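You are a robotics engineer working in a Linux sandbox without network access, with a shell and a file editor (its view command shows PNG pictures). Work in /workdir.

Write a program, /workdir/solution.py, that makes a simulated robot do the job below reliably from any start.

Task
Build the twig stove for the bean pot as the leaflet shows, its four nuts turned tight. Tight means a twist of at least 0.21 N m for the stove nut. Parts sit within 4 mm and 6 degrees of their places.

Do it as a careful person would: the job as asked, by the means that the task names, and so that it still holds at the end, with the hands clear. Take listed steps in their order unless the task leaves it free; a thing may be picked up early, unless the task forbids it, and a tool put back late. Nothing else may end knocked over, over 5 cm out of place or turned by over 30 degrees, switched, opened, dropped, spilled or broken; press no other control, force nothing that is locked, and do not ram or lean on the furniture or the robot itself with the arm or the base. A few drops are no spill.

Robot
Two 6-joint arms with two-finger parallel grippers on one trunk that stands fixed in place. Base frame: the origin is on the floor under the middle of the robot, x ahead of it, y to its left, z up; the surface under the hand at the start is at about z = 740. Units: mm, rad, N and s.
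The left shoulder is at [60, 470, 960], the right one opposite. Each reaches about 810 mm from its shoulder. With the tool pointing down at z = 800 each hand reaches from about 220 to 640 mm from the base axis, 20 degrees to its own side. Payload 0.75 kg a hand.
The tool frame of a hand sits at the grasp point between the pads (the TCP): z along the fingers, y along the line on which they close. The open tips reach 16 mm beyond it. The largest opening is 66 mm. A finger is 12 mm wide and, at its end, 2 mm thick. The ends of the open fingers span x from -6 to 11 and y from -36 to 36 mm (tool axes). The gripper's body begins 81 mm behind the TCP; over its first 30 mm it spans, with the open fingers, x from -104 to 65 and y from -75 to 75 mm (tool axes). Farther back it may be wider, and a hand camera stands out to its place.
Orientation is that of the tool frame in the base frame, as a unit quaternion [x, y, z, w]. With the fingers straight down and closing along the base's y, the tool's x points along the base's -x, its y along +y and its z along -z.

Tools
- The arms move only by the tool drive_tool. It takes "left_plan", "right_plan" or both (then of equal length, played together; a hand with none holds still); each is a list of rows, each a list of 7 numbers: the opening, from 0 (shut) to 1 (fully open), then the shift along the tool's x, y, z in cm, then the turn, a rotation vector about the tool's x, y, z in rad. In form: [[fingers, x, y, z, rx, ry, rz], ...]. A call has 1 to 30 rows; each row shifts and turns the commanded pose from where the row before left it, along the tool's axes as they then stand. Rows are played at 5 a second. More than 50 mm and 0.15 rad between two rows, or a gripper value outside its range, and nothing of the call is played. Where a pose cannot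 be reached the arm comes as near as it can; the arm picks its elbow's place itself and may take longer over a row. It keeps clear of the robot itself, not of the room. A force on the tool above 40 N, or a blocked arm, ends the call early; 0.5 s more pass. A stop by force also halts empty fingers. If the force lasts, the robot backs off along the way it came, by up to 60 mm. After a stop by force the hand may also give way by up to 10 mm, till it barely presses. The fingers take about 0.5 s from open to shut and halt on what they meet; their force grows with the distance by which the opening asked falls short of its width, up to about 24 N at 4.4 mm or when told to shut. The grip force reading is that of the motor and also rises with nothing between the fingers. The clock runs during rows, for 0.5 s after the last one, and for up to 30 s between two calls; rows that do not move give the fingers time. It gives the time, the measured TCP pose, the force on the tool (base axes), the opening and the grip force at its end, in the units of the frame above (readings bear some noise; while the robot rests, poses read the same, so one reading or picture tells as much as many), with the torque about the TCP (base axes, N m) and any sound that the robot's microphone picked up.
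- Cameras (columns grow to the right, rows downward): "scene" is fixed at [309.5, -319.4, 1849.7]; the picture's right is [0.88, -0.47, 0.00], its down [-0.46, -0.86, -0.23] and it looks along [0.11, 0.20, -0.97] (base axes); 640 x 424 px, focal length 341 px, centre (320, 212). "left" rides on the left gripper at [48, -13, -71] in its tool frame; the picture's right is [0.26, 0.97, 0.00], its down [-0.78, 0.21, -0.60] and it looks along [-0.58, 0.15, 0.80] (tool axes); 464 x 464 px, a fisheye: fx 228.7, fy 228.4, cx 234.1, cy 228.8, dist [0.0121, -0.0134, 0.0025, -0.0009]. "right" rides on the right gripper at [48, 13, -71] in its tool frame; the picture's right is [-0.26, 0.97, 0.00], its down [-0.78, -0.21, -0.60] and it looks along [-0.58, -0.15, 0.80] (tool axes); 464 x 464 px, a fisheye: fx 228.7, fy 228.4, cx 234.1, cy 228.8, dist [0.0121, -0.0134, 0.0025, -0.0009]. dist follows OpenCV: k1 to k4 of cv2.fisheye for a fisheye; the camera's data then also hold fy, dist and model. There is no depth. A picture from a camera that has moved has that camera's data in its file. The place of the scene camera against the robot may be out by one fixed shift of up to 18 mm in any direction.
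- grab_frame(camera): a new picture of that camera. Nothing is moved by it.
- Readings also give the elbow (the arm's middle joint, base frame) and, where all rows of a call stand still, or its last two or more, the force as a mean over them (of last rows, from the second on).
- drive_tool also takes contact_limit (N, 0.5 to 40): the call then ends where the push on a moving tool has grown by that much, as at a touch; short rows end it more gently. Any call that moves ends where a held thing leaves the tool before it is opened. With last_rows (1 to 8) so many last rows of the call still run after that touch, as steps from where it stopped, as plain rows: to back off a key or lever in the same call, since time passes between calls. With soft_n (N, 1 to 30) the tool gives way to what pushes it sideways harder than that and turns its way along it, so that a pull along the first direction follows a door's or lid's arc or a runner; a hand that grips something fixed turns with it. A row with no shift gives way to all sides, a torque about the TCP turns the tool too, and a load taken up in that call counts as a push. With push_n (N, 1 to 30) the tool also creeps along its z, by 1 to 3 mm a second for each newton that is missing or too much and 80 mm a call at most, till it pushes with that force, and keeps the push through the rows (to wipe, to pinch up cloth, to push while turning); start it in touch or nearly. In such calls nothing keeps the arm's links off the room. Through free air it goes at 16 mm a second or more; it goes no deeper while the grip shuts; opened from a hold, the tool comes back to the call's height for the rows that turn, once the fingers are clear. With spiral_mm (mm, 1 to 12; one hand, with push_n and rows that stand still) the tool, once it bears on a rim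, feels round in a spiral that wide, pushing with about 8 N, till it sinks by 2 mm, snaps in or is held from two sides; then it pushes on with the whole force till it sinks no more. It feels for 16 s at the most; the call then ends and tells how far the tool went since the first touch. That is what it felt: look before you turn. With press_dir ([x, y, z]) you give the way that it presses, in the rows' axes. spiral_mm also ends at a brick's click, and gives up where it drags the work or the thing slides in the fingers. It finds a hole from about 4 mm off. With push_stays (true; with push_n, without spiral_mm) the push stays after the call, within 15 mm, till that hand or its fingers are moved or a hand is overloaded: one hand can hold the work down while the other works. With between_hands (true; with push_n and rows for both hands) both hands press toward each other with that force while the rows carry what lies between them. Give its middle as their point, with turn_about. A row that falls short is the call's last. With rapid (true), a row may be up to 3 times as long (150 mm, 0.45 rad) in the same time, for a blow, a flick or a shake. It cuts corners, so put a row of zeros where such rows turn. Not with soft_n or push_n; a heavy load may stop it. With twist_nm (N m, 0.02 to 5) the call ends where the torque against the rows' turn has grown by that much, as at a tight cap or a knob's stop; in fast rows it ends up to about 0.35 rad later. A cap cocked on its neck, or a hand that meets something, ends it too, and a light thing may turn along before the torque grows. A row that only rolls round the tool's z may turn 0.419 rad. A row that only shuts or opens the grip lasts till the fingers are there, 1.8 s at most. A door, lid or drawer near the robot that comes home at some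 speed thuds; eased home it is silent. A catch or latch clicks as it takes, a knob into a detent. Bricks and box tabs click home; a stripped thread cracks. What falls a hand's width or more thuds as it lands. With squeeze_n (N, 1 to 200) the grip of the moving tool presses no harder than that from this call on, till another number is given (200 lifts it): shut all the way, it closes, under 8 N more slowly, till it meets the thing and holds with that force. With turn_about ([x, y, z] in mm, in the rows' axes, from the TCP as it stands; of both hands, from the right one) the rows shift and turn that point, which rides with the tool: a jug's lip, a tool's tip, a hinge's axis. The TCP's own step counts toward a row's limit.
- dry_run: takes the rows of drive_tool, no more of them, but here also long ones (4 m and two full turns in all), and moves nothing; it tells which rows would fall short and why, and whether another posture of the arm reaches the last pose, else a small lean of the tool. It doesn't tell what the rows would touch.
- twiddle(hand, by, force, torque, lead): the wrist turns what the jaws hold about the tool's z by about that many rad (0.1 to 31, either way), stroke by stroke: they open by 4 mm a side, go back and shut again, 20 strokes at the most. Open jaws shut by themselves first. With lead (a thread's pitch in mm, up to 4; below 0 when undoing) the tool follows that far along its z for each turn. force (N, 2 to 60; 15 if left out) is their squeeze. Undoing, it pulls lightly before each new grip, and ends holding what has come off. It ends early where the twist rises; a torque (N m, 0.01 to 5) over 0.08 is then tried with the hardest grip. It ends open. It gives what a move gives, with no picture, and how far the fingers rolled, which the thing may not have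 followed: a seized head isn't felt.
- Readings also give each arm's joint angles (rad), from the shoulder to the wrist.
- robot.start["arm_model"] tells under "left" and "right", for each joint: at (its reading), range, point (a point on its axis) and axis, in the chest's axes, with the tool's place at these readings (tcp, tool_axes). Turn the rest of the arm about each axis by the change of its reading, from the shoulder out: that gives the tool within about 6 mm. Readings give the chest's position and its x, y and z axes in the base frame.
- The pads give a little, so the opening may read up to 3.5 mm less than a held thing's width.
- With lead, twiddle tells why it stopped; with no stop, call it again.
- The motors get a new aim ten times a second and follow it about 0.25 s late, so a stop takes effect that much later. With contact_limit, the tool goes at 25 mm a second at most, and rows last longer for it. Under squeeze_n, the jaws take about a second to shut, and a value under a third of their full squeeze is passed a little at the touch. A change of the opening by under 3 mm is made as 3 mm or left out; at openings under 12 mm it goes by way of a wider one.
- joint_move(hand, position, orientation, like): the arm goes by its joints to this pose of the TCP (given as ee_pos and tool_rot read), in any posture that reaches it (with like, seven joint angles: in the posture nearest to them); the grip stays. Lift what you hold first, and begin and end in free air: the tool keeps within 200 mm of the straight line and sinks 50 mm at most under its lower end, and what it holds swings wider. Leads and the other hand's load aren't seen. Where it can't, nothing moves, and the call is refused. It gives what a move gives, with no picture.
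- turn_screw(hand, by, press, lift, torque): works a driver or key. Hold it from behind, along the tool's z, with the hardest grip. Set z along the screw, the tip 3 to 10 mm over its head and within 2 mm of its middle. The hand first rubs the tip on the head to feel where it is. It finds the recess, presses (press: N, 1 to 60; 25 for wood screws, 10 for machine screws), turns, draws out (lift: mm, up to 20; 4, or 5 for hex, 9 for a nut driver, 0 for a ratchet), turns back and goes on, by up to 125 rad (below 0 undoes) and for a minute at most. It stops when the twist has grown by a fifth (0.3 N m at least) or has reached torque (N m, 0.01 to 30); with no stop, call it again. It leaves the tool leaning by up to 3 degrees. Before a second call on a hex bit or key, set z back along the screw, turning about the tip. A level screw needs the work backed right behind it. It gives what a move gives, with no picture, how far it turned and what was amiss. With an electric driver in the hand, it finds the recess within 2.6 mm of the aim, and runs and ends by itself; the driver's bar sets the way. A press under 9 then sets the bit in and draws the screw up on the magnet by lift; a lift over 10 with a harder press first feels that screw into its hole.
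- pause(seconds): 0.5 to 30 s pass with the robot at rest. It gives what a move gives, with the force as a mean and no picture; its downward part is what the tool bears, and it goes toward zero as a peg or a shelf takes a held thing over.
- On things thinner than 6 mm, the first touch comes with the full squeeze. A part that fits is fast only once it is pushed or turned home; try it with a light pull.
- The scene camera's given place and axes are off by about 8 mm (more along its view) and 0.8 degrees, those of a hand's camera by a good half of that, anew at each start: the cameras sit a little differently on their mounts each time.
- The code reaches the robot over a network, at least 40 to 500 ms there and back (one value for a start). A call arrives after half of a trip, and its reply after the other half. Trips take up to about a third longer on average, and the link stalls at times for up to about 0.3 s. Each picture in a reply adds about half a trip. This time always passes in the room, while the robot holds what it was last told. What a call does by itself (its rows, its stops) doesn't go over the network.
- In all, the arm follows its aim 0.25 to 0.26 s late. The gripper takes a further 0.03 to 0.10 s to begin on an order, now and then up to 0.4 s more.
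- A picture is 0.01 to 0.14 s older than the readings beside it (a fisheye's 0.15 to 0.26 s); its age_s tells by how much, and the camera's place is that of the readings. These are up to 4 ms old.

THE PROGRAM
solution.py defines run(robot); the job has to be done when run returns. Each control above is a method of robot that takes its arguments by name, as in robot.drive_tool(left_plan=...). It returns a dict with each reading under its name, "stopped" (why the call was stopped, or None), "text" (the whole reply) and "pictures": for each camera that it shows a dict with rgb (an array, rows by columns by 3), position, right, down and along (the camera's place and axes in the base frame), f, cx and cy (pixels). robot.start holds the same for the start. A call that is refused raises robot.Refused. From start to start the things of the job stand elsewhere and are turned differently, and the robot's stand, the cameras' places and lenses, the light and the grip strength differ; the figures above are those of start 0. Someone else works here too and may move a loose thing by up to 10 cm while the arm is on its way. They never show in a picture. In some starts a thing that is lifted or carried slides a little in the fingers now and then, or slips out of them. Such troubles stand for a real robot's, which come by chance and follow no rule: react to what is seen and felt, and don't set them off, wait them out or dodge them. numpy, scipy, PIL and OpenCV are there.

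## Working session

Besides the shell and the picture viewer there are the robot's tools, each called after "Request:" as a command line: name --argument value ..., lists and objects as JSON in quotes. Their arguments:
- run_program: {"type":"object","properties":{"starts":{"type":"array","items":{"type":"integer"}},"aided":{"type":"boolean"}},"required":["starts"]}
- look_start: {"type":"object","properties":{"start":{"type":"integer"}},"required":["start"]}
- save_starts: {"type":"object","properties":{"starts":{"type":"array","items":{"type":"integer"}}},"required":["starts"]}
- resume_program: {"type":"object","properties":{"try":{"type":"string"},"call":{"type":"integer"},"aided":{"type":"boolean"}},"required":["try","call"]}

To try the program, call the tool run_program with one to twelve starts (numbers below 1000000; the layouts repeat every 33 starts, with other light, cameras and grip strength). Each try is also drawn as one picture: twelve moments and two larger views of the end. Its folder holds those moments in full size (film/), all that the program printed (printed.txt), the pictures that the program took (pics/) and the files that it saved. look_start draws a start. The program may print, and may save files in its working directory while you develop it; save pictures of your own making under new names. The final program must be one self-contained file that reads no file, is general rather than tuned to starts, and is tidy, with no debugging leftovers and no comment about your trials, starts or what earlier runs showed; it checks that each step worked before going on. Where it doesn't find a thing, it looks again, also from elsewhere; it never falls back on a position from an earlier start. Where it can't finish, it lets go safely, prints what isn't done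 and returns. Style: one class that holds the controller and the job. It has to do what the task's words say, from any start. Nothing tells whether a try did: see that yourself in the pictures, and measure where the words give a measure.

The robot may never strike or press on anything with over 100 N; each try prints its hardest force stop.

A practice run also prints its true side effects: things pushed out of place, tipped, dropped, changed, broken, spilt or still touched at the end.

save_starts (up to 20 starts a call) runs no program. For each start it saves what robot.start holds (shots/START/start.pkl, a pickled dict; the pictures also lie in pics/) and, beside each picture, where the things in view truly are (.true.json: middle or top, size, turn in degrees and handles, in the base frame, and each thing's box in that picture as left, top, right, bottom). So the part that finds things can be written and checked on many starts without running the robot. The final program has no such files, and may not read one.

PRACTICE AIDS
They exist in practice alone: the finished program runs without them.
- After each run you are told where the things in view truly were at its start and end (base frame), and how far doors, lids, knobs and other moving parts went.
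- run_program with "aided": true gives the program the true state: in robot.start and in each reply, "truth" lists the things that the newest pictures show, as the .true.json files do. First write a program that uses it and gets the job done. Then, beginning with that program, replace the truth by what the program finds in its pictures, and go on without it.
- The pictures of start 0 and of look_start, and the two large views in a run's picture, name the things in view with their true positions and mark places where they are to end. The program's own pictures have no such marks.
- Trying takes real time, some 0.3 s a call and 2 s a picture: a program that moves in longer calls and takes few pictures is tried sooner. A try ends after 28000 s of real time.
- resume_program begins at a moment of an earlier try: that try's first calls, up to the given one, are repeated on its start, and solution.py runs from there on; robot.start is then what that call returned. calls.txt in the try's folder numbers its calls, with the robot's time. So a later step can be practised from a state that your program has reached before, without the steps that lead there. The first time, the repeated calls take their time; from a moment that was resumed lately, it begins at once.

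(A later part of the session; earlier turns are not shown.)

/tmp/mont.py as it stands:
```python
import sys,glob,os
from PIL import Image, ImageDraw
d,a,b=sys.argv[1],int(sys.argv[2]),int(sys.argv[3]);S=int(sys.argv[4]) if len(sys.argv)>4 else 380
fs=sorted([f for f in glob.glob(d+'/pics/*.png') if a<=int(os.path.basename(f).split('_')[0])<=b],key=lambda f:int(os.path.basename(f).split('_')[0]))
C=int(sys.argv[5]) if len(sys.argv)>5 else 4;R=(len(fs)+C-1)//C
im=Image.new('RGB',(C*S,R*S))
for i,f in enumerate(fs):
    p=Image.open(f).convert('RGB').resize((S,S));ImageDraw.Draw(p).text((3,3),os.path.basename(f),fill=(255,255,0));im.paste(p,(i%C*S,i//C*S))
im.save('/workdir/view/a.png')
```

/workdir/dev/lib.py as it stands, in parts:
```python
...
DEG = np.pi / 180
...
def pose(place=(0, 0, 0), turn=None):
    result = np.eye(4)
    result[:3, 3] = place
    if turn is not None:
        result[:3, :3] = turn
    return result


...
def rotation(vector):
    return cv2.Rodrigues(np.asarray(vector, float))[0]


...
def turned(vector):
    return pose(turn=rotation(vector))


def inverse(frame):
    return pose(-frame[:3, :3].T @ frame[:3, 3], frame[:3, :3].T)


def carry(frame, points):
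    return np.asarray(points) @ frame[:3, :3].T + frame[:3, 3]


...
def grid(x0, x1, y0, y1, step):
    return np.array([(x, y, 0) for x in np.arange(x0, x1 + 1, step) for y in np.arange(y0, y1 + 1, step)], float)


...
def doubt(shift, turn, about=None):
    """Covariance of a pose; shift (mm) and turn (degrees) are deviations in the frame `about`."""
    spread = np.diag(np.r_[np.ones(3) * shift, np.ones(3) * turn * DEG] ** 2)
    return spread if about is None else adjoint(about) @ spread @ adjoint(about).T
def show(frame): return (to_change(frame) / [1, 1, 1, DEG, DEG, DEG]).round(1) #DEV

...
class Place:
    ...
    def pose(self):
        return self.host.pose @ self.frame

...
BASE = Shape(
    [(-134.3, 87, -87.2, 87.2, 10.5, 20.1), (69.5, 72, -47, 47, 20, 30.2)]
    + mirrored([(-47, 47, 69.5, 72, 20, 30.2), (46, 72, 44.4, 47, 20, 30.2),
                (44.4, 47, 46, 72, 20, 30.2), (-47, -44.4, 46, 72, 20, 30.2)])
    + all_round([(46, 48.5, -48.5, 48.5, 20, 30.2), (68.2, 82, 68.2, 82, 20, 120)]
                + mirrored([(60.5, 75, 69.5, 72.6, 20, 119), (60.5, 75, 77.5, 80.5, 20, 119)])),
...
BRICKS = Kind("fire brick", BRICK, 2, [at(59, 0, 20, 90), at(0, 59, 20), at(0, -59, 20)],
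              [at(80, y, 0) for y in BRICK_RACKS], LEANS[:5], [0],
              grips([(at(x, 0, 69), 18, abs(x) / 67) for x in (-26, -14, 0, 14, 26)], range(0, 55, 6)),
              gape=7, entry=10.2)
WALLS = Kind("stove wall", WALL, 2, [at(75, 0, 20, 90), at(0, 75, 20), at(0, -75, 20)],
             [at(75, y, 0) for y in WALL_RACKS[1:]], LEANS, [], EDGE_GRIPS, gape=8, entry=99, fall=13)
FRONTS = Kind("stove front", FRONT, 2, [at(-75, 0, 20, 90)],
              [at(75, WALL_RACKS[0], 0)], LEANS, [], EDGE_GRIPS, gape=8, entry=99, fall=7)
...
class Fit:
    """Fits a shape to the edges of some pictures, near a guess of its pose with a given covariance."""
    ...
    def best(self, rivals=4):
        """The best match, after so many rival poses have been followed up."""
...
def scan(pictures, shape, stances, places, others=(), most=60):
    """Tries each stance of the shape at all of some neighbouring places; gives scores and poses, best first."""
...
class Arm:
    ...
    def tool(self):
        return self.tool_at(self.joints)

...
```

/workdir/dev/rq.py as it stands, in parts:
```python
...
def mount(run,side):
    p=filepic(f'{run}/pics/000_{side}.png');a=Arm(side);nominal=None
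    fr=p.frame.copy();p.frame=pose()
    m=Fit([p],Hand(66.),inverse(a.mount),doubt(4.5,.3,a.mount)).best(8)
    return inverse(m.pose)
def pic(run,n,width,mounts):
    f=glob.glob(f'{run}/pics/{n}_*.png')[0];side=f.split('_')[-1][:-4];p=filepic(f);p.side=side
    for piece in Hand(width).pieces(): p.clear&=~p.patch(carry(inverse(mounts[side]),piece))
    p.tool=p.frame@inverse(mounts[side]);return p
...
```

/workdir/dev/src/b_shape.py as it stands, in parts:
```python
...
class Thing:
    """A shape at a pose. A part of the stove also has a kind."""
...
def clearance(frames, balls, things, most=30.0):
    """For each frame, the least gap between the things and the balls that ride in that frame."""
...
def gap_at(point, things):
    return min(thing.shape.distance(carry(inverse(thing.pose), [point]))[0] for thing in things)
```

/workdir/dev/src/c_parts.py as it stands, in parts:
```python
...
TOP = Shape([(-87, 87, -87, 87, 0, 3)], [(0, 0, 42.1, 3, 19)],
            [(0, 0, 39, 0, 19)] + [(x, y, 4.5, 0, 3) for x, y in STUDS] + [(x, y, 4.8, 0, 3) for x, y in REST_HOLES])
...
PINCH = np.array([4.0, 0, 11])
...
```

```bash
cd /workdir/dev; cat src/i_handle.py
```

```text
    # ---- taking and putting

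    def find_again(self, arm, part):
        """Measures the pose of a loose part anew from close by.

        Sheets show edge on and are easily mistaken. The grate also fits when it is out by one bar.
        """
        picture = self.look(arm)
        if part.kind in SHEETS:
            match = self.locate(picture, part, part.pose, doubt((3, 2, 2.5), (1.5, 0.5, 1)))
        else:
            turn = (0.3, 0.3, 5) if part.kind is BARS else (1.5, 1.5, 5) if part.kind.small else (1, 1, 2)
            spread = doubt((4, 4, 2), turn, inverse(part.pose) @ pose(part.middle))
            match = self.locate(picture, part, part.pose, spread, part.pose)
            if part.kind is GRATES:
                match = max((self.locate(picture, part, match.pose @ pose(Y * bars * BAR_PITCH), spread / 4)
                             for bars in (-1, 1, 0)), key=merit)
        self.note('again', part.kind.name, match.share, match.length, match.surprise, show(inverse(part.pose) @ match.pose)) #DEV
        if match.share < 0.46 - 0.01 * self.setbacks:
            raise Setback(f"the {part.kind.name} is not where it was")
        part.pose = right_way_up([picture], NUTS, match.pose, self.things(part)) if part.kind is NUTS else match.pose

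    def check_hold(self, arm, picture, turn=5):
        """Measures how the hand holds its load, if that shows; it may slide and turn (degrees) between the pads.

        The top sits more loosely, and the grip may wander along its collar.
        """
        part, pinch = arm.load, arm.grip @ pose(PINCH)
        loose, edge_on = part.kind is TOPS, part.kind in SHEETS and picture.arm is arm
        slips = [to_change(pose(-PINCH) @ arm.hold @ pinch) * [1, 0, 1, loose, 1, loose]]
        slips += [slips[0] - np.r_[depth * Z, 0 * Z] for depth in (12, 25, 40) if depth < part.shape.middle[2]]
        slips += [np.r_[0 * Y, angle * DEG * Y] for angle in (-40, -20, 0, 20, 40) if self.setbacks]
        guesses = [arm.tool @ pose(PINCH) @ from_change(slip) @ inverse(pinch) for slip in slips]
        shift = 0.7 if edge_on else (2.5, 0.4, 2.5) if picture.arm is arm else 3
        spread = doubt(shift, (4, 5, 3) if loose else (0.7, turn, 0.7), pinch)
        match = self.locate(picture, part, guesses[0], spread, *guesses * (self.setbacks > 0 or not edge_on))
        if part.kind.small:
            unmoved = self.locate(picture, part, part.pose, spread / 16)
            match = unmoved if unmoved.share - unmoved.demerit > match.share - match.demerit - 0.05 else match
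        self.note('hold', arm.width, match.share, int(match.length), match.surprise, show(pose(-PINCH) @ inverse(arm.tool) @ match.pose @ pinch)) #DEV
        if match.length < 100:
            return
        if match.share < 0.3:
            raise Setback(f"the {part.kind.name} does not sit in the hand as it did")
        part.pose, arm.hold = match.pose, inverse(arm.tool) @ match.pose
        if loose:
            before, now = (unit(carry(grip, PINCH) * [1, 1, 0]) for grip in (arm.grip, inverse(arm.hold)))
            arm.grip = turned(np.cross(before, now)) @ arm.grip

    def check_way_up(self, arm, picture):
        """Checks that the sheet or nut in this hand is not the other way up than it is taken to be."""
        part = arm.load
        seen = right_way_up([picture], part.kind, part.pose, self.screens(picture, part))
        if seen is not part.pose:
            part.pose, arm.hold, arm.grip = seen, inverse(arm.tool) @ seen, inverse(seen) @ part.pose @ arm.grip
            raise Setback(f"the {part.kind.name} is upside down")

    def sight(self, picture, place):
        """The pose of the place as the picture shows it, by its host or, if that is hidden, by the board."""
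        for mark in (place.host, self.board):
            match = self.drift(picture, mark)
            if match.length > 300 and match.share > 0.4:
                return match.pose @ inverse(mark.pose) @ place.pose
            if match.length > 300 and mark is not self.board:
                raise Setback("the stove is not where it was")
        return place.pose

    def inspect(self, arm, part, place):
        """Checks that the part is in its place; gives the place's pose as the arm sees it, and the part's offset."""
        picture, play = self.look(arm), 3.5 * (part.kind is NUTS)
        frame, screens = self.sight(picture, place), self.screens(picture, part)
        spread = doubt((1.5, 1.5, 1.5 + play / 2), 3 if part.kind.small else 0.5, pose(part.shape.middle))
        match = Fit([picture], part.shape, frame @ pose(play * Z), ON_PLATE if part.kind is RESTS else spread,
                    screens).best()
        self.mark(picture, part.shape, match) #DEV
        self.say('seated', part.kind.name, match.share, match.surprise, show(inverse(frame) @ match.pose)) #DEV
        if not place.bears_out(match) or right_way_round([picture], part.kind, match, screens) is not match:
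            raise Setback(f"the {part.kind.name} is not where it was put")
        return frame, carry(inverse(frame), match.pose[:3, 3])

    def grasp(self, arm, tool, width, name, extra=0.0):
        """Comes down to this pose of the tool, and grips a thing of this width, or up to `extra` more."""
        self.settle(arm, backed(tool, 20), PINCH, (2.5, 2.5, 5))
        self.settle(arm, tool, PINCH, (1.5, 1.5, 2))
        self.set_fingers(arm, 0)
        self.note('gripped', arm.width, width, extra, self.robot.last[arm.side + '_finger_force']) #DEV
        if not -3.5 < arm.width - width < 2.5 + extra or arm.width < 0.6:
            raise Setback(f"the fingers did not get the {name}")

    def prise(self, arm, part, skew):
        """Raises a slab that is pinched askew about its foot, till it lies along the fingers."""
        grip = inverse(part.pose @ skew.seeming()) @ arm.tool
        tools = [part.pose @ skew.seeming(share) @ grip for share in np.linspace(0, 1, 7)]
        self.play(arm, self.pace(arm, arm.solve(pose(arm.trim) @ tools), 5), rest=1)
        self.note('prised', arm.width, arm.force) #DEV
        part.pose = part.pose @ skew.rise(1)

    def take(self, arm, part, tool, width, skew):
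        """Grips the part at this pose of the tool and lifts it clear."""
        grip, extra = inverse(part.pose) @ tool, skew.extra() if skew else 0
        self.travel(arm, backed(tool, 33 if part.kind in SLABS else 28), min(width + extra + 2 * part.kind.gape, 66))
        self.find_again(arm, part)
        if far_apart(tool, part.pose @ grip):
            raise Setback(f"the {part.kind.name} has moved")
        self.grasp(arm, part.pose @ grip, width, part.kind.name, 1.5 * extra)
        if skew:
            self.prise(arm, part, skew)
            grip = inverse(skew.rise(1)) @ skew.seeming(1) @ inverse(skew.seeming()) @ grip
        arm.load, arm.grip, arm.hold = part, grip, inverse(arm.tool) @ part.pose
        self.slide(arm, raised(arm.tool, self.depth(part) + 12), 6, rest=1)
        picture = self.look(arm)
        self.check_hold(arm, picture)
        if part.kind is NUTS:
            self.check_way_up(arm, picture)

    def watch(self, arm, place):
        """Takes the other hand to where it sees the face of a sheet that this one is about to lower into its place."""
        watcher, target = self.other(arm), place.over(place.pose, place.entry)[:3, 3]
        bulk = [Thing(thing.shape, raised(thing.pose, rise)) for thing in arm.bulk() for rise in (40, -40, -120)]
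        cost, tool = self.viewpoint(watcher, target, 230, 45 * DEG, arm.bulk()[:3], self.things() + bulk, [], 930,
                                    place.pose[:3, 1])
        self.say('watch', cost, tool is not None and carry(inverse(place.pose) @ tool, watcher.mount[:3, 3]).round()) #DEV
        if cost < 6:
            self.swing(watcher, watcher.target)
            self.fly(watcher, tool, 66)

    def aim(self, arm, place, fold, turn=2):
        """The tool's pose that has the load in its place, by a fresh look. A troublesome load is laid aside by feel."""
        if not self.other(arm).parked:
            self.look(arm) #DEV
            picture = self.steady(self.look(self.other(arm)), place.host)
            self.check_hold(arm, picture, turn)
            self.check_way_up(arm, picture)
            return place.pose @ fold @ inverse(arm.hold)
        picture = self.look(arm)
        if place.entry or self.setbacks < 3:
            self.check_hold(arm, picture, turn)
        return self.sight(picture, place) @ fold @ inverse(arm.hold)

    @staticmethod
    def astray(arm, place, tool):
        """How far the load's foot is above its place, at the most, and how far it is beside it."""
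        (x0, y0, z0), (x1, y1, _) = arm.load.shape.bounds
        corners = [(0, 0, 0)] if arm.load.kind.round else list(itertools.product((x0, x1), (y0, y1), [z0]))
        foot = carry(arm.hold, corners)
        misses = carry(arm.tool, foot) - carry(tool, foot)
        return (misses @ place.up).max(), norm(np.cross(misses, place.up)).max()

    def lower(self, arm, place, tool, start, end, radius=4):
        """Lowers the load from one height over its place to another; if it meets something, rubs it round on that."""
        def offset():
            return carry(arm.tool, arm.hold[:3, 3]) - carry(tool, arm.hold[:3, 3])

        for wanted in np.arange(start - 3, end - 9, -3):
            self.slide(arm, place.over(tool, wanted))
            height = offset() @ place.up
            self.note('lower', wanted, -offset(), arm.force) #DEV
            if height < end + 1.5:
                return
            if height < wanted + 6:
                arm.trim = np.clip(arm.trim + 0.5 * (height * place.up - offset()), -9, 9)
                continue
            if place.entry:
                self.rub(arm, place.over(tool, height - 6), radius)
            if not end + 1.5 < offset() @ place.up < height - 3.5:
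                return

    def rub(self, arm, tool, radius):
        """Moves round this pose of the tool in a spiral."""
        shares = np.linspace(0, 1, round(3.5 * radius ** 1.5))
        spiral = np.interp(shares, (0, 0.75, 1), (1, radius, 0)) * np.exp(1.75j * np.pi * radius * shares)
        shifts = np.c_[spiral.real, spiral.imag, 0 * shares] + arm.trim
        self.play(arm, [arm.solve(arm.leaned(pose(shift) @ tool)) for shift in shifts], rest=1)
        self.note('rubbed', (tool - arm.tool)[:3, 3], arm.force) #DEV

    def insert(self, arm, place, fold):
        """Brings the load down into its place: first a little way in, and if it got there, all the way.

        A pot rest is set right down on its shoulder, as it may bounce aside if it drops the last bit.
        """
        planned, entered = inverse(arm.hold), 0.9 * place.entry - 2
        tool = self.aim(arm, place, fold, 5)
        for attempt in range(5):
            if far_apart(planned, inverse(arm.hold)):
                raise Setback(f"the {arm.load.kind.name} has slid in the fingers")
            self.settle(arm, place.over(tool, place.entry + 8), arm.hold[:3, 3], (1.2, 1.2, 4))
            tool = self.aim(arm, place, fold, 5 if attempt else 2)
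            self.lower(arm, place, tool, place.entry + 8, max(entered - 6 - place.entry / 25, place.fall),
                       4 + min(attempt, 3) * arm.load.kind.small)
            tool = self.aim(arm, place, fold)
            height, aside = self.astray(arm, place, tool)
            self.note('in', attempt, height, aside, rotation_vector(tool @ inverse(arm.tool)) / DEG) #DEV
            if place.fall + 2.5 < height < entered and aside < (5.5 + attempt / 2 if arm.load.kind in SHEETS else 9):
                self.slide(arm, place.over(tool, min(place.fall + 9, height)), 5)
                self.lower(arm, place, tool, min(place.fall + 9, height), place.fall)
                tool = self.aim(arm, place, fold)
                height, aside = self.astray(arm, place, tool)
                self.note('down', attempt, height, aside, rotation_vector(tool @ inverse(arm.tool)) / DEG) #DEV
            if height < place.fall + (4 + place.entry / 25 if place.entry else 11) and aside < 9:
                self.say('inserted', arm.load.kind.name, attempt, height, aside) #DEV
                if arm.load.kind is RESTS and place.entry and height > place.fall - 0.5:
                    self.settle(arm, place.over(tool, place.fall - 1.5), arm.hold[:3, 3], (9, 9, 1), tries=3)
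                return
        raise Setback(f"the {arm.load.kind.name} does not go into its place")

    def withdraw(self, arm):
        height = arm.tool_at(arm.target)[2, 3]
        if height < 1020:
            self.play(arm, self.pace(arm, arm.rise(arm.target, height + 38), 8), rest=1)

    def let_go(self, arm):
        """Opens the fingers a little, if they are shut, and draws them up; wedged fingers narrow first."""
        arm.load = None
        if not arm.opening:
            self.set_fingers(arm, min(max(arm.width + 11, 14), 66))
        if arm.width < arm.opening - 3:
            self.note('wedged', arm.width) #DEV
            self.set_fingers(arm, max(arm.width - 3.2, 5))
        self.withdraw(arm)

    def best_place(self, arm, places):
        """The best of these places, and the load's fold there; it is let go higher if the fingers lack room."""
        folds, least, best = arm.load.kind.folds, np.inf, None
        for extra, place in itertools.product((0, 4, 8, 16, 30, 45), places):
            onward = min(place.onward, 60) + 1.5 * extra
            most = max(place.entry / 2 - place.fall, 0) if place.entry else 8 + 5 * min(self.setbacks, 5)
            if onward < least and extra <= most:
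                place = Place(place.host, place.frame, place.entry, place.fall + extra)
                tools = place.over(place.pose, place.fall) @ folds @ inverse(arm.hold)
                efforts = self.effort(arm, tools, min(arm.width + 10, 66), place.entry + 10 - place.fall, self.things())
                if efforts.min() + onward < least:
                    least, best = efforts.min() + onward, (place, folds[efforts.argmin()])
        self.note('put', least, best and best[0].fall) #DEV
        if not best:
            raise Setback(f"the {arm.load.kind.name} can't be put down as it is held")
        return best

    def put(self, arm, places):
        """Puts the load in the best of these places, and checks that it stays there."""
        part, (place, fold) = arm.load, self.best_place(arm, places)
        self.travel(arm, place.over(place.pose, place.entry + 14) @ fold @ inverse(arm.hold))
        self.checkpoint('hover') #DEV
        self.note('joints', arm.joints) #DEV
        if part.kind in SHEETS and place.host is self.base:
            self.watch(arm, place)
        self.insert(arm, place, fold)
        self.let_go(arm)
        part.pose = place.pose
        if place.host is not self.board:
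            _, offset = self.inspect(arm, part, place)
            part.pose = place.pose @ pose(offset * (part.kind is RESTS))
        elif self.setbacks and part.kind.small:
            self.find_part(part)
        else:
            self.find_again(arm, part)
        if part not in self.parts:
            raise Setback(f"the {part.kind.name} did not stay where it was put")

    def move(self, part, places):
        """Takes the part, unless a hand has it already, and puts it in the best of these places."""
        self.in_work, arm = part, self.holder(part)
        if arm is None:
            effort, arm, *grip = self.first_move(part, places)
            self.say('move', part.kind.name, effort, arm.side, len(places), '' if not grip[2] else ('skew', round(grip[2].angle / DEG), show(grip[2].quarter)[4])) #DEV
            if np.isinf(effort):
                raise Setback(f"no hand can take the {part.kind.name} to its place")
            self.take(arm, part, *grip)
        self.put(arm, places)

    def nudge(self, part, point, way):
        """Pushes at the part with shut fingers, from this point on by this way."""
        starts = (pose(point) @ spins(24)[:, None] @ [leaning(tilt) for tilt in range(-40, 41, 10)]).reshape(-1, 4, 4)
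        efforts = np.array([self.effort(arm, starts.copy(), 0, 40, self.things(part))
                            + self.effort(arm, pose(way) @ starts, 0, 40, self.things(part)) for arm in self.arms])
        side, best = np.unravel_index(efforts.argmin(), efforts.shape)
        self.say('nudge', efforts.min(), side) #DEV
        if np.isinf(efforts.min()):
            raise Setback(f"no hand can push the {part.kind.name}")
        arm, tool = self.arms[side], starts[best]
        self.travel(arm, raised(tool, 30), 0)
        self.settle(arm, tool, PINCH, (3, 3, 2))
        self.settle(arm, pose(way) @ tool, PINCH, (3, 3, 3), stride=4)
        self.withdraw(arm)

    # ---- turning the nuts

    def stroke(self, seat):
        """The arm and the tool's poses for the best clockwise stroke about the stud of this seat."""
        options = []
        for arm, grip in itertools.product(self.arms, NUTS.grips[NUTS.grips[:, 2, 2] < -0.6]):
            tools = seat.over(seat.pose, 2) @ spins(36)[::-1] @ grip
            efforts = self.effort(arm, tools.copy(), 42, 25, self.things(*self.loose(NUTS)))
            for count in (4, 6, 8, 10, 12, 15, 20, 29):
                arcs = (np.arange(36)[:, None] + np.arange(count)) % 36
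                arc = arcs[efforts[arcs].max(1).argmin()]
                options.append((efforts[arc].max() + 3 * (1 + grip[2, 2]) + 15 / count, arm, tools[arc]))
        effort, arm, tools = min(options, key=lambda option: option[0])
        self.say('stroke', effort, arm.side, len(tools), np.arccos(-tools[0, 2, 2]) / DEG) #DEV
        if np.isinf(effort):
            raise Setback("no hand can turn the nut")
        return arm, tools

    def roll(self, arm, tools, opening, stride, **options):
        """Sets the fingers and takes the tool through these poses; tells whether a limit of twist ended that."""
        arm.opening = opening
        path = self.pace(arm, [arm.target, *arm.solve(pose(arm.trim) @ tools)], stride)
        stopped = self.play(arm, [arm.target, *path], **options)
        if not opening and not 20 < arm.width < 31:
            raise Setback("the fingers did not get the nut on its stud")
        return stopped

    def wrench(self, arm, tools):
        """Turns on in small steps, till the fingers have slipped over a corner of the nut if that is fast.

        Gives the greatest twist beyond that of the wrist's own friction.
        """
        steps, twists = between(tools[0], tools[3], np.linspace(0, 1.5, 10)), []
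        self.roll(arm, steps[:2], 42, 30, rest=3)
        idle = max(arm.twist, 0)
        for step in steps[2:, None]:
            self.roll(arm, step, 0, 30, rest=2)
            twists.append(arm.twist - idle)
        self.say('wrench', arm.side, idle, np.array(twists), arm.width, self.robot.last[arm.side + '_finger_force']) #DEV
        return max(twists)

    def tighten(self, nut, seat):
        """Turns the nut down in quick strokes till it bites, and wrenches it tight; again, if the margin is thin."""
        arm, tools = self.stroke(seat)
        self.travel(arm, seat.over(tools[0], 25), 42)
        frame, offset = self.inspect(arm, nut, seat)
        tools = frame @ pose(offset * [1, 1, 0]) @ inverse(seat.pose) @ tools
        self.settle(arm, tools[0], PINCH, (2, 2, 2))
        down, most, needed = offset[2] < 1.5, 0.0, TIGHT + 0.04 - 0.02 * min(self.setbacks, 6)
        for _ in range(int(36 * (max(offset[2], 0) + 1.5) / (len(tools) - 1)) + 8):
            if down:
                twist, done = self.wrench(arm, tools), 3
                if twist > AMPLY_TIGHT or min(most, twist + 0.04) > needed:
                    self.let_go(arm)
                    if self.inspect(arm, nut, seat)[1][2] > 3 + self.setbacks / 4:
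                        raise Setback("the nut binds before it is down")
                    most = max(most, twist)
                    print(f"A nut is {'tight' if most >= TIGHT else 'not sure to be tight'} at {most:.2f} N m.")
                    return
                down, most = twist > 0.6 * TIGHT, max(most, twist)
            else:
                down = self.roll(arm, tools, 0, 105, rapid=True, twist_nm=TIGHT + 0.04)
                done = norm(arm.solve(tools) - arm.joints).argmin()
                self.note('stroked', down, done, arm.width, arm.twist) #DEV
                if down:
                    self.swing(arm, arm.target)
            self.roll(arm, tools[done::-1], 42, 125, rapid=True)
            miss = carry(tools[0], PINCH) - carry(arm.tool, PINCH)
            self.note('    back', miss) #DEV
            arm.trim = np.clip(arm.trim + 0.3 * miss, -9, 9)
        raise Setback("the nut does not get tight")
```

```bash
cd /workdir/dev; sed -n 180,190p src/c_parts.py; grep -n "class Kind" -A48 src/c_parts.py | cut -c1-140; cat > rq4.py <<'E'
from rq import *
run='/workdir/runs/074_start222';mounts={s:mount(run,s) for s in ('left','right')}
for n,w in ((561,5),(570,5),(575,5),(582,5),(587,5),(595,5),(606,66),(609,66),(613,66),(616,66),(624,66),(627,66)):
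    p=pic(run,n,w,mounts)
    g=scan([p],TOP,[turned(Z*a*DEG) for a in range(-44,45,4)],np.vstack([grid(340,500,-160,40,5)+h*Z for h in (872,890,905)]),most=150)[:5]
    ms=[]
    for _,x in g:
        m=Fit([p],TOP,x,doubt(6,5,pose(TOP.middle)),[]).best(8);ms.append(m)
    m=max(ms,key=lambda m:m.share)
    print(n,p.side,round(m.share,2),int(m.length),show(m.pose).round(1),'tool',carry(p.tool,PINCH).round(), 'hold',show(inverse(m.pose)@p.tool@pose(PINCH)).round(1))
E
time python rq4.py; python /tmp/mont.py /workdir/runs/074_start222 556 616 464 4
```

```text
WALLS = Kind("stove wall", WALL, 2, [at(75, 0, 20, 90), at(0, 75, 20), at(0, -75, 20)],
             [at(75, y, 0) for y in WALL_RACKS[1:]], LEANS, [], EDGE_GRIPS, gape=8, entry=99, fall=13)
FRONTS = Kind("stove front", FRONT, 2, [at(-75, 0, 20, 90)],
              [at(75, WALL_RACKS[0], 0)], LEANS, [], EDGE_GRIPS, gape=8, entry=99, fall=7)
TOPS = Kind("stove top", TOP, 4, [at(0, 0, 120)], [at(60, 328, 10)], [], [0],
            grips([(at(0, 0, 0, around) @ at(0, 40.5, 11.5, heading), 3.3, 0)
                   for around in (0, 30, 60) for heading in (0, 180)], range(0, 41, 8)), gape=9, entry=19, weight=7)
NUTS = Kind("stove nut", NUT, None, [at(x, y, 3) for x, y in STUDS], [], [22 * X, 45 * X, 68 * X, 90 * X, 180 * X],
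            [0, 90], grips([(at(0, 0, 11), 27, 0)], ALL_TILTS), gape=9, entry=16, fall=8)
RESTS = Kind("pot rest", REST, None, [at(x, y, -10) for x, y in REST_HOLES],
             [at(-85, y, 3) for y in STRIP_HOLES[:4]], [70 * X, 90 * X, 180 * X], [90],
124:class Kind:
125-    """What all parts of one sort have in common.
126-
127-    folds: in how many turns about its z axis the part is the same; None if it is round
128-    seats: its places on the base; those of the nuts and the rests are on the top
129-    racks: the places on the board that are made for it
130-    leans: the turns (degrees) by which it may be tipped when it lies about
131-    poises: the leans (degrees) in which it may be laid down on the way
132-    holds: the grips by which it can be taken
133-    gape: the room to leave at each finger
134-    entry, fall: those of its seats
135-    weight: in N, where it is enough to make the arm sag
136-    """
137-
138-    def __init__(self, name, shape, folds, seats, racks, leans, poises, holds, gape, entry, fall=0, weight=0):
139-        self.name, self.shape, self.seats, self.racks = name, shape, seats, racks
140-        self.gape, self.entry, self.fall, self.weight = gape, entry, fall, weight
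141-        self.round, self.small = folds is None, shape.radius < 50
142-        self.folds = spins(folds or 20)
143-        self.stances = [stance for lean in [0 * X, *leans] for stance in self._stances(lean, 24 if self.small else 48)]
144-        self.poises = [stance for lean in poises for stance in self._stances(lean * X, 8 if self.small else 12)]
145-        self.grips, self.widths, self.strains = map(np.array, zip(*holds))
146-
147-    def squared(self, frame):
148-        """The same pose; a round part's is turned about its axis so that its y axis is level."""
149-        return frame @ turned(Z * np.arctan2(frame[2, 1], frame[2, 0])) if self.round else frame
150-
151-    def flat(self, frame):
152-        """The pose, tipped about the part's middle so that it stands or lies flat."""
153-        up = frame[2, :3]
154-        axes = np.array([Z, unit(up * [1, 1, 0])]) if self.round else np.eye(3)
155-        nearest = max([*axes, *-axes], key=lambda axis: axis @ up)
156-        return frame @ pose(self.shape.middle) @ turned(np.cross(nearest, up)) @ pose(-self.shape.middle)
157-
158-    def _stances(self, lean, headings):
159-        """The part, tipped like this, with its middle over the origin and its foot on the ground, in all headings."""
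160-        frame = turned(lean * DEG) @ pose(-self.shape.middle)
161-        frames = spins(headings) @ raised(frame, -carry(frame, self.shape.creases[0])[:, 2].min())
162-        return frames if norm(lean) % 180 else frames[:max(len(frames) // len(self.folds), 1)]
163-
164-
165-ALL_TILTS = range(0, 151, 10)
166-LEANS = [lean * X for lean in range(18, 181, 18)]
167-EDGE_GRIPS = grips([(at(x, 0, 82), 2.6, abs(x) / 75) for x in range(-30, 31, 15)]
168-                   + [(quarter @ at(x, 0, z), 2.6, 4 + abs(x) / 40) for x in range(-24, 25, 8)
169-                      for quarter, z in zip(quarters(WALL)[1:], (117, 82, 117))], range(0, 55, 6))
170-PANS = Kind("ash pan", PAN, 4, [at(0, 0, 20)], [at(95, 165, 0)], [], [0],
171-            grips([(at(x, 43, 17, heading), 2, abs(x) / 60) for x in range(-24, 25, 12) for heading in (0, 180)],
172-                  range(0, 49, 6)), gape=10, entry=10.2, fall=1)
561 left 0.81 1731 [403.2 -90.  900.8  -1.    0.8  -0.3] tool [424. -55. 913.] hold [ 20.1  35.   13.  163.5 -39.7  33.3]
570 left 0.77 1739 [403.7 -88.5 887.4  -2.8  -4.2   0.5] tool [425. -54. 899.] hold [ 22.1  33.6  12.  164.8 -42.2  26.6]
575 left 0.76 1758 [405.  -90.3 899.8   1.4  -0.2  -0.2] tool [427. -57. 913.] hold [ 22.3  33.6  12.3 162.9 -42.   25.4]
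582 left 0.78 1792 [400.5 -98.2 895.8  -1.9   1.    3.8] tool [421. -63. 908.] hold [ 22.9  33.1  13.3 161.4 -47.2  25. ]
587 left 0.76 1751 [399.7 -96.5 905.   -7.6  -2.3   5.1] tool [419. -60. 915.] hold [ 23.3  32.9  14.  164.9 -54.1  15.5]
595 left 0.73 1760 [413.3 -89.6 890.2  -0.7  -8.4  10. ] tool [428. -53. 911.] hold [ 23.5  33.3  18.1 155.4 -62.8   3.4]
606 right 0.71 1660 [ 406.  -101.   867.5    1.4   -2.9    4.8] tool [319. -95. 967.] hold [-81.3  15.5 103.7 -14.6 172.1  -3.3]
609 right 0.68 1451 [409.  -77.6 897.6   2.6  -3.8   6.7] tool [ 439. -194. 1019.] hold [  24.8 -114.5  124.8   93.2 -138.8  -52.7]
613 right 0.77 1753 [394.5 -98.1 869.7   2.5  -3.1   5.8] tool [372. -82. 989.] hold [-14.2  23.3 119.7 170.6  44.8  10.3]
616 right 0.71 1615 [ 403.6 -102.8  862.6    1.1   -4.     6.2] tool [306. -37. 955.] hold [ -82.9   77.6   97.4   74.8 -157.6   39. ]
624 right 0.0 0 [ 340. -160.  872.    0.    0.  -44.] tool [ 459. -465.  866.] hold [ 297.3 -136.8   -6.3   54.3 -162.   -26.3]
627 right 0.57 247 [ 344.6 -146.5  877.2   14.3  -10.8  -23.2] tool [ 313. -398.  848.] hold [  71.  -243.    29.6   92.9 -113.1   44.7]
real	0m9.509s
user	0m9.105s
sys	0m0.173s
```

View /workdir/view/a.png

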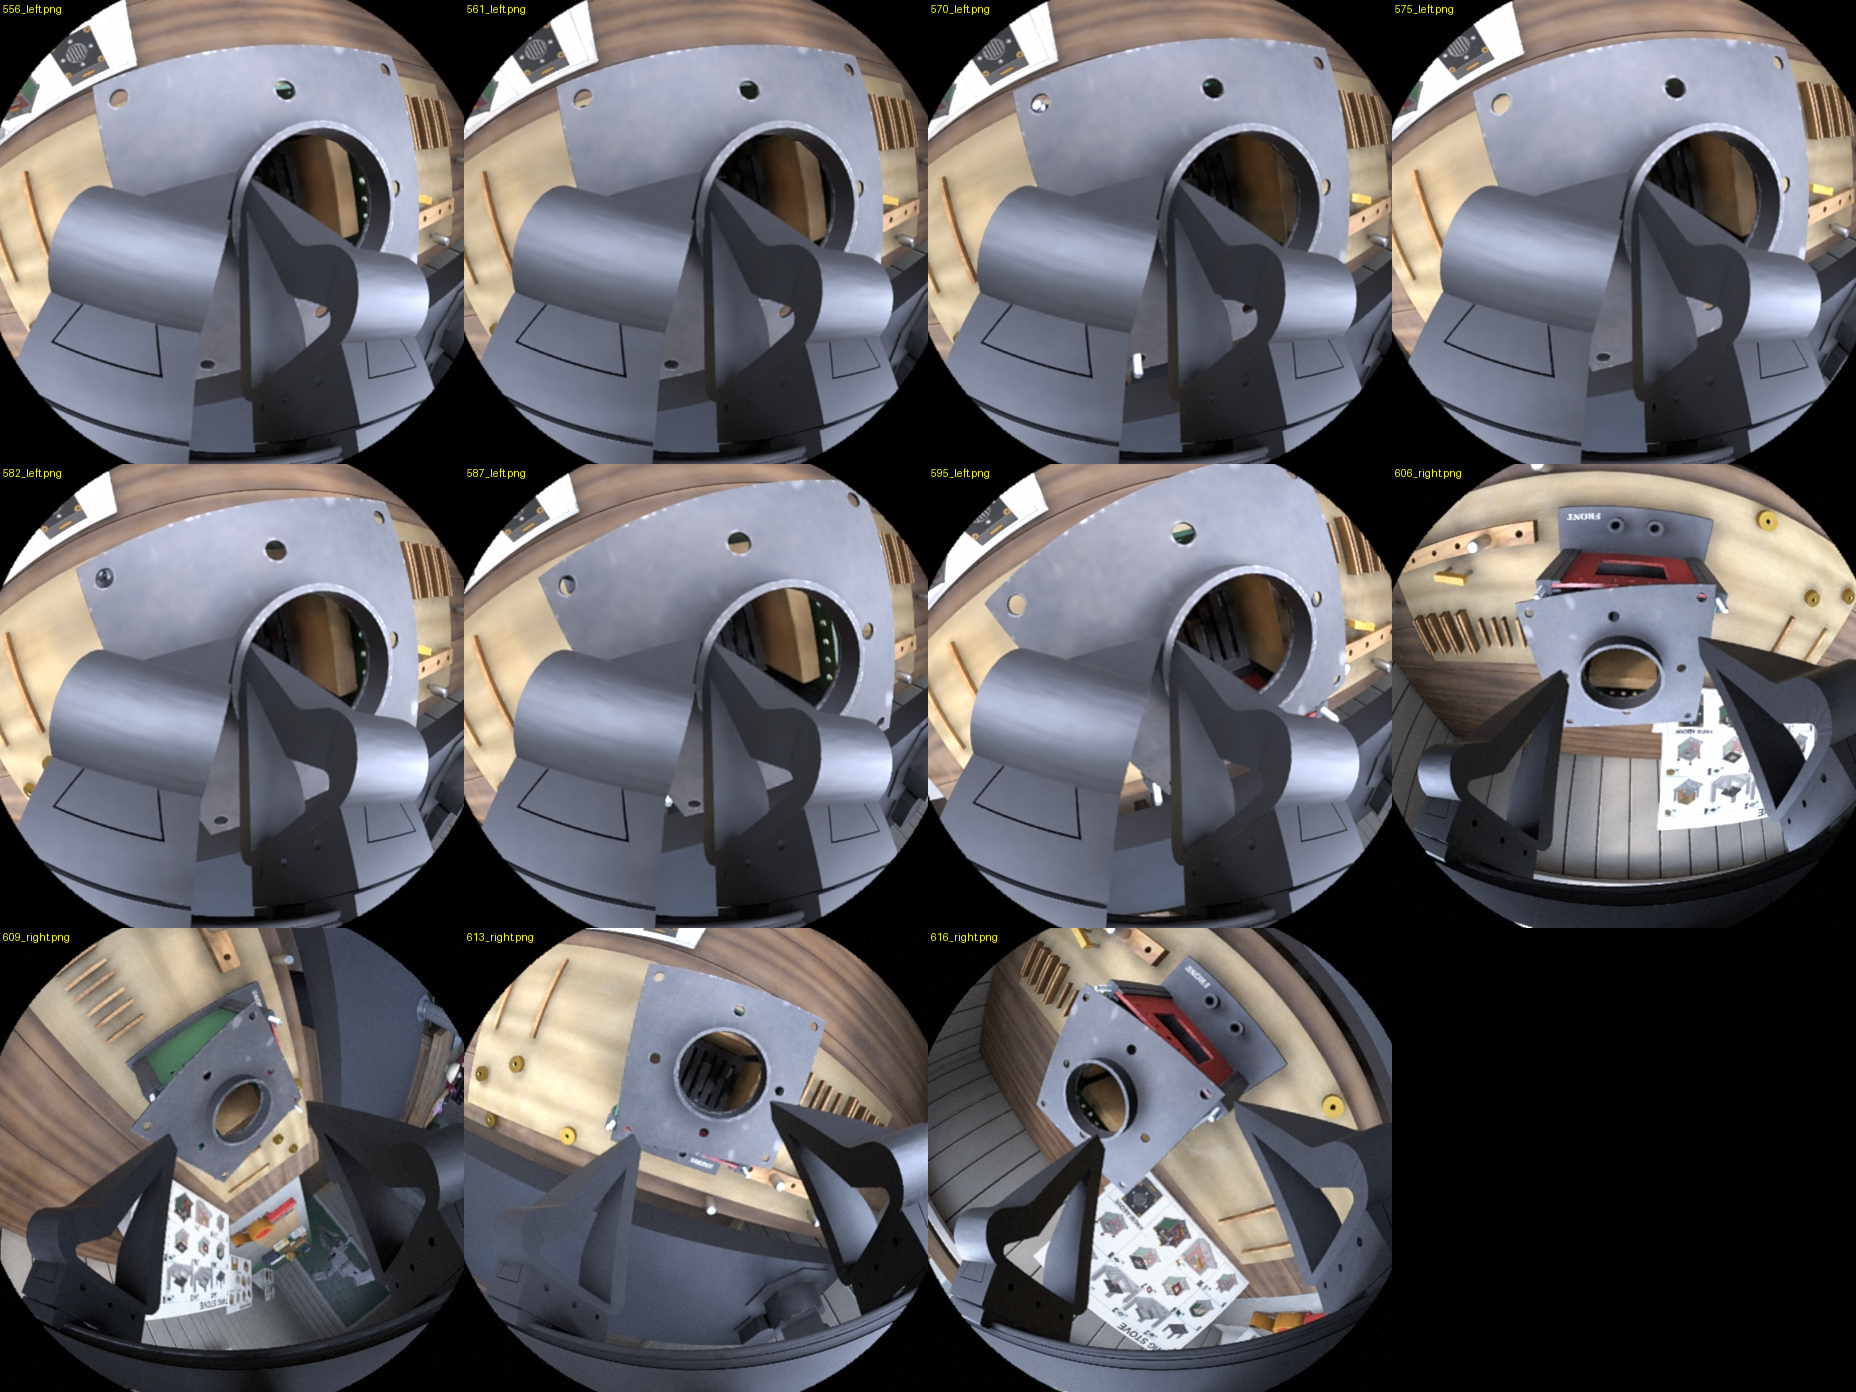

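```bash
cd /workdir/dev; cat > rq5.py <<'E'
from rq import *
run='/workdir/runs/074_start222';mounts={s:mount(run,s) for s in ('left','right')}
base=pose([385,-90,752],rotation(Z*1*DEG))
known=[Thing(BASE,base)]+[Thing(k.shape,base@s,k) for k in (BRICKS,WALLS,FRONTS) for s in k.seats]
for sh,z in (((0,0),872),((20,-10),872),((20,-10),868),((20,-10),880)):
    f=pose([385+sh[0],-90+sh[1],z],rotation(Z*6*DEG))
    print(sh,z,clearance(f[None],TOP.balls,known)[0],gap_at(carry(f,TOP.middle),known))
ps=[pic(run,n,66,mounts) for n in (613,616)]
m=Fit(ps,TOP,pose([410,-90,885],rotation(Z*10*DEG)),doubt(5,4,pose(TOP.middle)),known).best(8);print(m.share,m.length,show(m.pose))
E
python rq5.py; grep -n "def scan" -A28 src/d_vision.py; grep -n "def support" -B6 -A6 src/d_vision.py; grep -n "class Place" -A45 src/b_shape.py; grep -n "def taking" -A32 src/h_plan.py; grep -n "def depth" -A10 src/*.py
```

```text
(0, 0) 872 0.0 55.24717187331855
(20, -10) 872 0.0 38.24834298158372
(20, -10) 868 -1.5132258672779586 35.92959422032017
(20, -10) 880 3.4132557493460896 43.62265169423868
0.4403849573564992 3379.7047963399446 [395.7 -97.1 872.3   0.9   0.8   5.5]
323:def scan(pictures, shape, stances, places, others=(), most=60):
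324-    """Tries each stance of the shape at all of some neighbouring places; gives scores and poses, best first."""
325-    found = []
326-    for stance in stances:
327-        frames = poses(places + stance[:3, 3], stance[:3, :3])
328-        traces = [Trace(picture, shape, pose(places.mean(0)) @ stance, others, most) for picture in pictures]
329-        scores = sum(trace.nearness(frames) for trace in traces) / (sum(map(len, traces)) + 10)
330-        found.append((scores.max(), frames[scores.argmax()]))
331-    return sorted(found, key=lambda pair: -pair[0])
332-
333-
312-
313-
314-def merit(match):
315-    return match.merit
316-
317-
318:def support(match):
319-    """How much more of the pictures' edges the match explains than chance would."""
320-    return (match.share - 0.33) * match.length
321-
322-
323-def scan(pictures, shape, stances, places, others=(), most=60):
324-    """Tries each stance of the shape at all of some neighbouring places; gives scores and poses, best first."""
143:class Place:
144-    """Where a part can be put: a pose on the base, the top or the board.
145-
146-    entry: the height over it at which the part begins to be guided
147-    fall: the height over it at which the part is let go
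148-    onward: the effort of getting the part from here to its seat
149-    """
150-
151-    def __init__(self, host, frame, entry=0.0, fall=0.0, onward=np.inf):
152-        self.host, self.frame, self.entry, self.fall, self.onward = host, frame, entry, fall, onward
153-
154-    @property
155-    def pose(self):
156-        return self.host.pose @ self.frame
157-
158-    @property
159-    def up(self):
160-        return self.host.pose[:3, 2]
161-
162-    def over(self, frames, height):
163-        return raised(frames, height, self.up)
164-
165-    def bears_out(self, match):
166-        """Whether a match begun here shows a part that is here; one that has gone deep in can't be far off."""
167-        return match.share > 0.48 and match.surprise < 20 + self.entry / 2
168-
169-    def guides(self, part):
170-        """Whether the part is so far in that it would slide home."""
171-        offset = carry(inverse(self.pose), part.pose[:3, 3])
172-        return norm(offset[:2]) < 7 and offset[2] < self.entry / 2
173-
174-    def has(self, part):
175-        """Whether the part sits here; a nut may still be up on its stud."""
176-        seen = inverse(self.pose) @ part.pose
177-        askew = min(norm(rotation_vector(seen @ fold)) for fold in part.kind.folds)
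178-        return (norm(seen[:2, 3]) < 3.5 and -3.5 < seen[2, 3] < max(3.5, 1.2 * self.fall)
179-                and askew < (12 if part.kind.round else 4) * DEG)
180-
181-
182-def screened(points, eye, things):
183-    """Which of the points the things hide from the eye."""
184-    hidden = np.zeros(len(points), bool)
185-    for thing in things:
186-        back = inverse(thing.pose)
187-        hidden |= thing.shape.hides(carry(back, points), carry(back, eye), 0.7)
188-    return hidden
43:    def taking(self, part, *shunned):
44-        """The efforts and the tool's poses for taking the part from where it is."""
45-        return self.grip_efforts(part, part.pose, part.kind.gape, self.depth(part) + 15, shunned)
46-
47-    def prising(self, part, skew):
48-        """The efforts and the tool's poses for pinching a slab askew and raising it till it lies along the fingers.
49-
50-        On the way, the fingers are taken to overlap, so that nothing else can be between them.
51-        """
52-        efforts, tools = self.grip_efforts(part, part.pose @ skew.seeming(), part.kind.gape + skew.extra() / 2, 28, ())
53-        for share in (0, 0.5, 1):
54-            efforts += self.grip_efforts(part, part.pose @ skew.seeming(share), -4, 40, ())[0] / 3
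55-        heights = (inverse(skew.quarter) @ part.kind.folds[:, None] @ part.kind.grips @ pose(PINCH))[..., 2, 3]
56-        return np.where(heights > skew.corner[2] - 18, efforts + 10 * skew.angle ** 2, np.inf), tools
57-
58-    def putting(self, part, place, *shunned):
59-        """The efforts of putting the part there, by arm and grip."""
60-        frame, lift = raised(place.pose, place.fall), place.entry + 10 - place.fall
61-        return self.grip_efforts(part, frame, 5, lift, shunned, place.host is not self.board)[0].min(1)
62-
63-    def depth(self, part):
64-        """How far the part has to be lifted to be clear of what is around it."""
65-        heights = np.arange(5, 125, 5)
66-        gaps = clearance(poses(np.outer(heights, Z), np.eye(3)) @ part.pose, part.shape.balls, self.things(part))
67-        return heights[np.argmax(gaps > 4.5)]
68-
69-    def seats(self, kind):
70-        host = next(part for part in self.parts if part.kind is TOPS) if kind in (NUTS, RESTS) else self.base
71-        return [Place(host, frame, kind.entry, kind.fall, 0.0) for frame in kind.seats]
72-
73-    def fitted(self, kind):
74-        return [part for part in self.parts if part.kind is kind and part.fitted]
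75-
src/h_plan.py:63:    def depth(self, part):
src/h_plan.py-64-        """How far the part has to be lifted to be clear of what is around it."""
src/h_plan.py-65-        heights = np.arange(5, 125, 5)
src/h_plan.py-66-        gaps = clearance(poses(np.outer(heights, Z), np.eye(3)) @ part.pose, part.shape.balls, self.things(part))
src/h_plan.py-67-        return heights[np.argmax(gaps > 4.5)]
src/h_plan.py-68-
src/h_plan.py-69-    def seats(self, kind):
src/h_plan.py-70-        host = next(part for part in self.parts if part.kind is TOPS) if kind in (NUTS, RESTS) else self.base
src/h_plan.py-71-        return [Place(host, frame, kind.entry, kind.fall, 0.0) for frame in kind.seats]
src/h_plan.py-72-
src/h_plan.py-73-    def fitted(self, kind):
```

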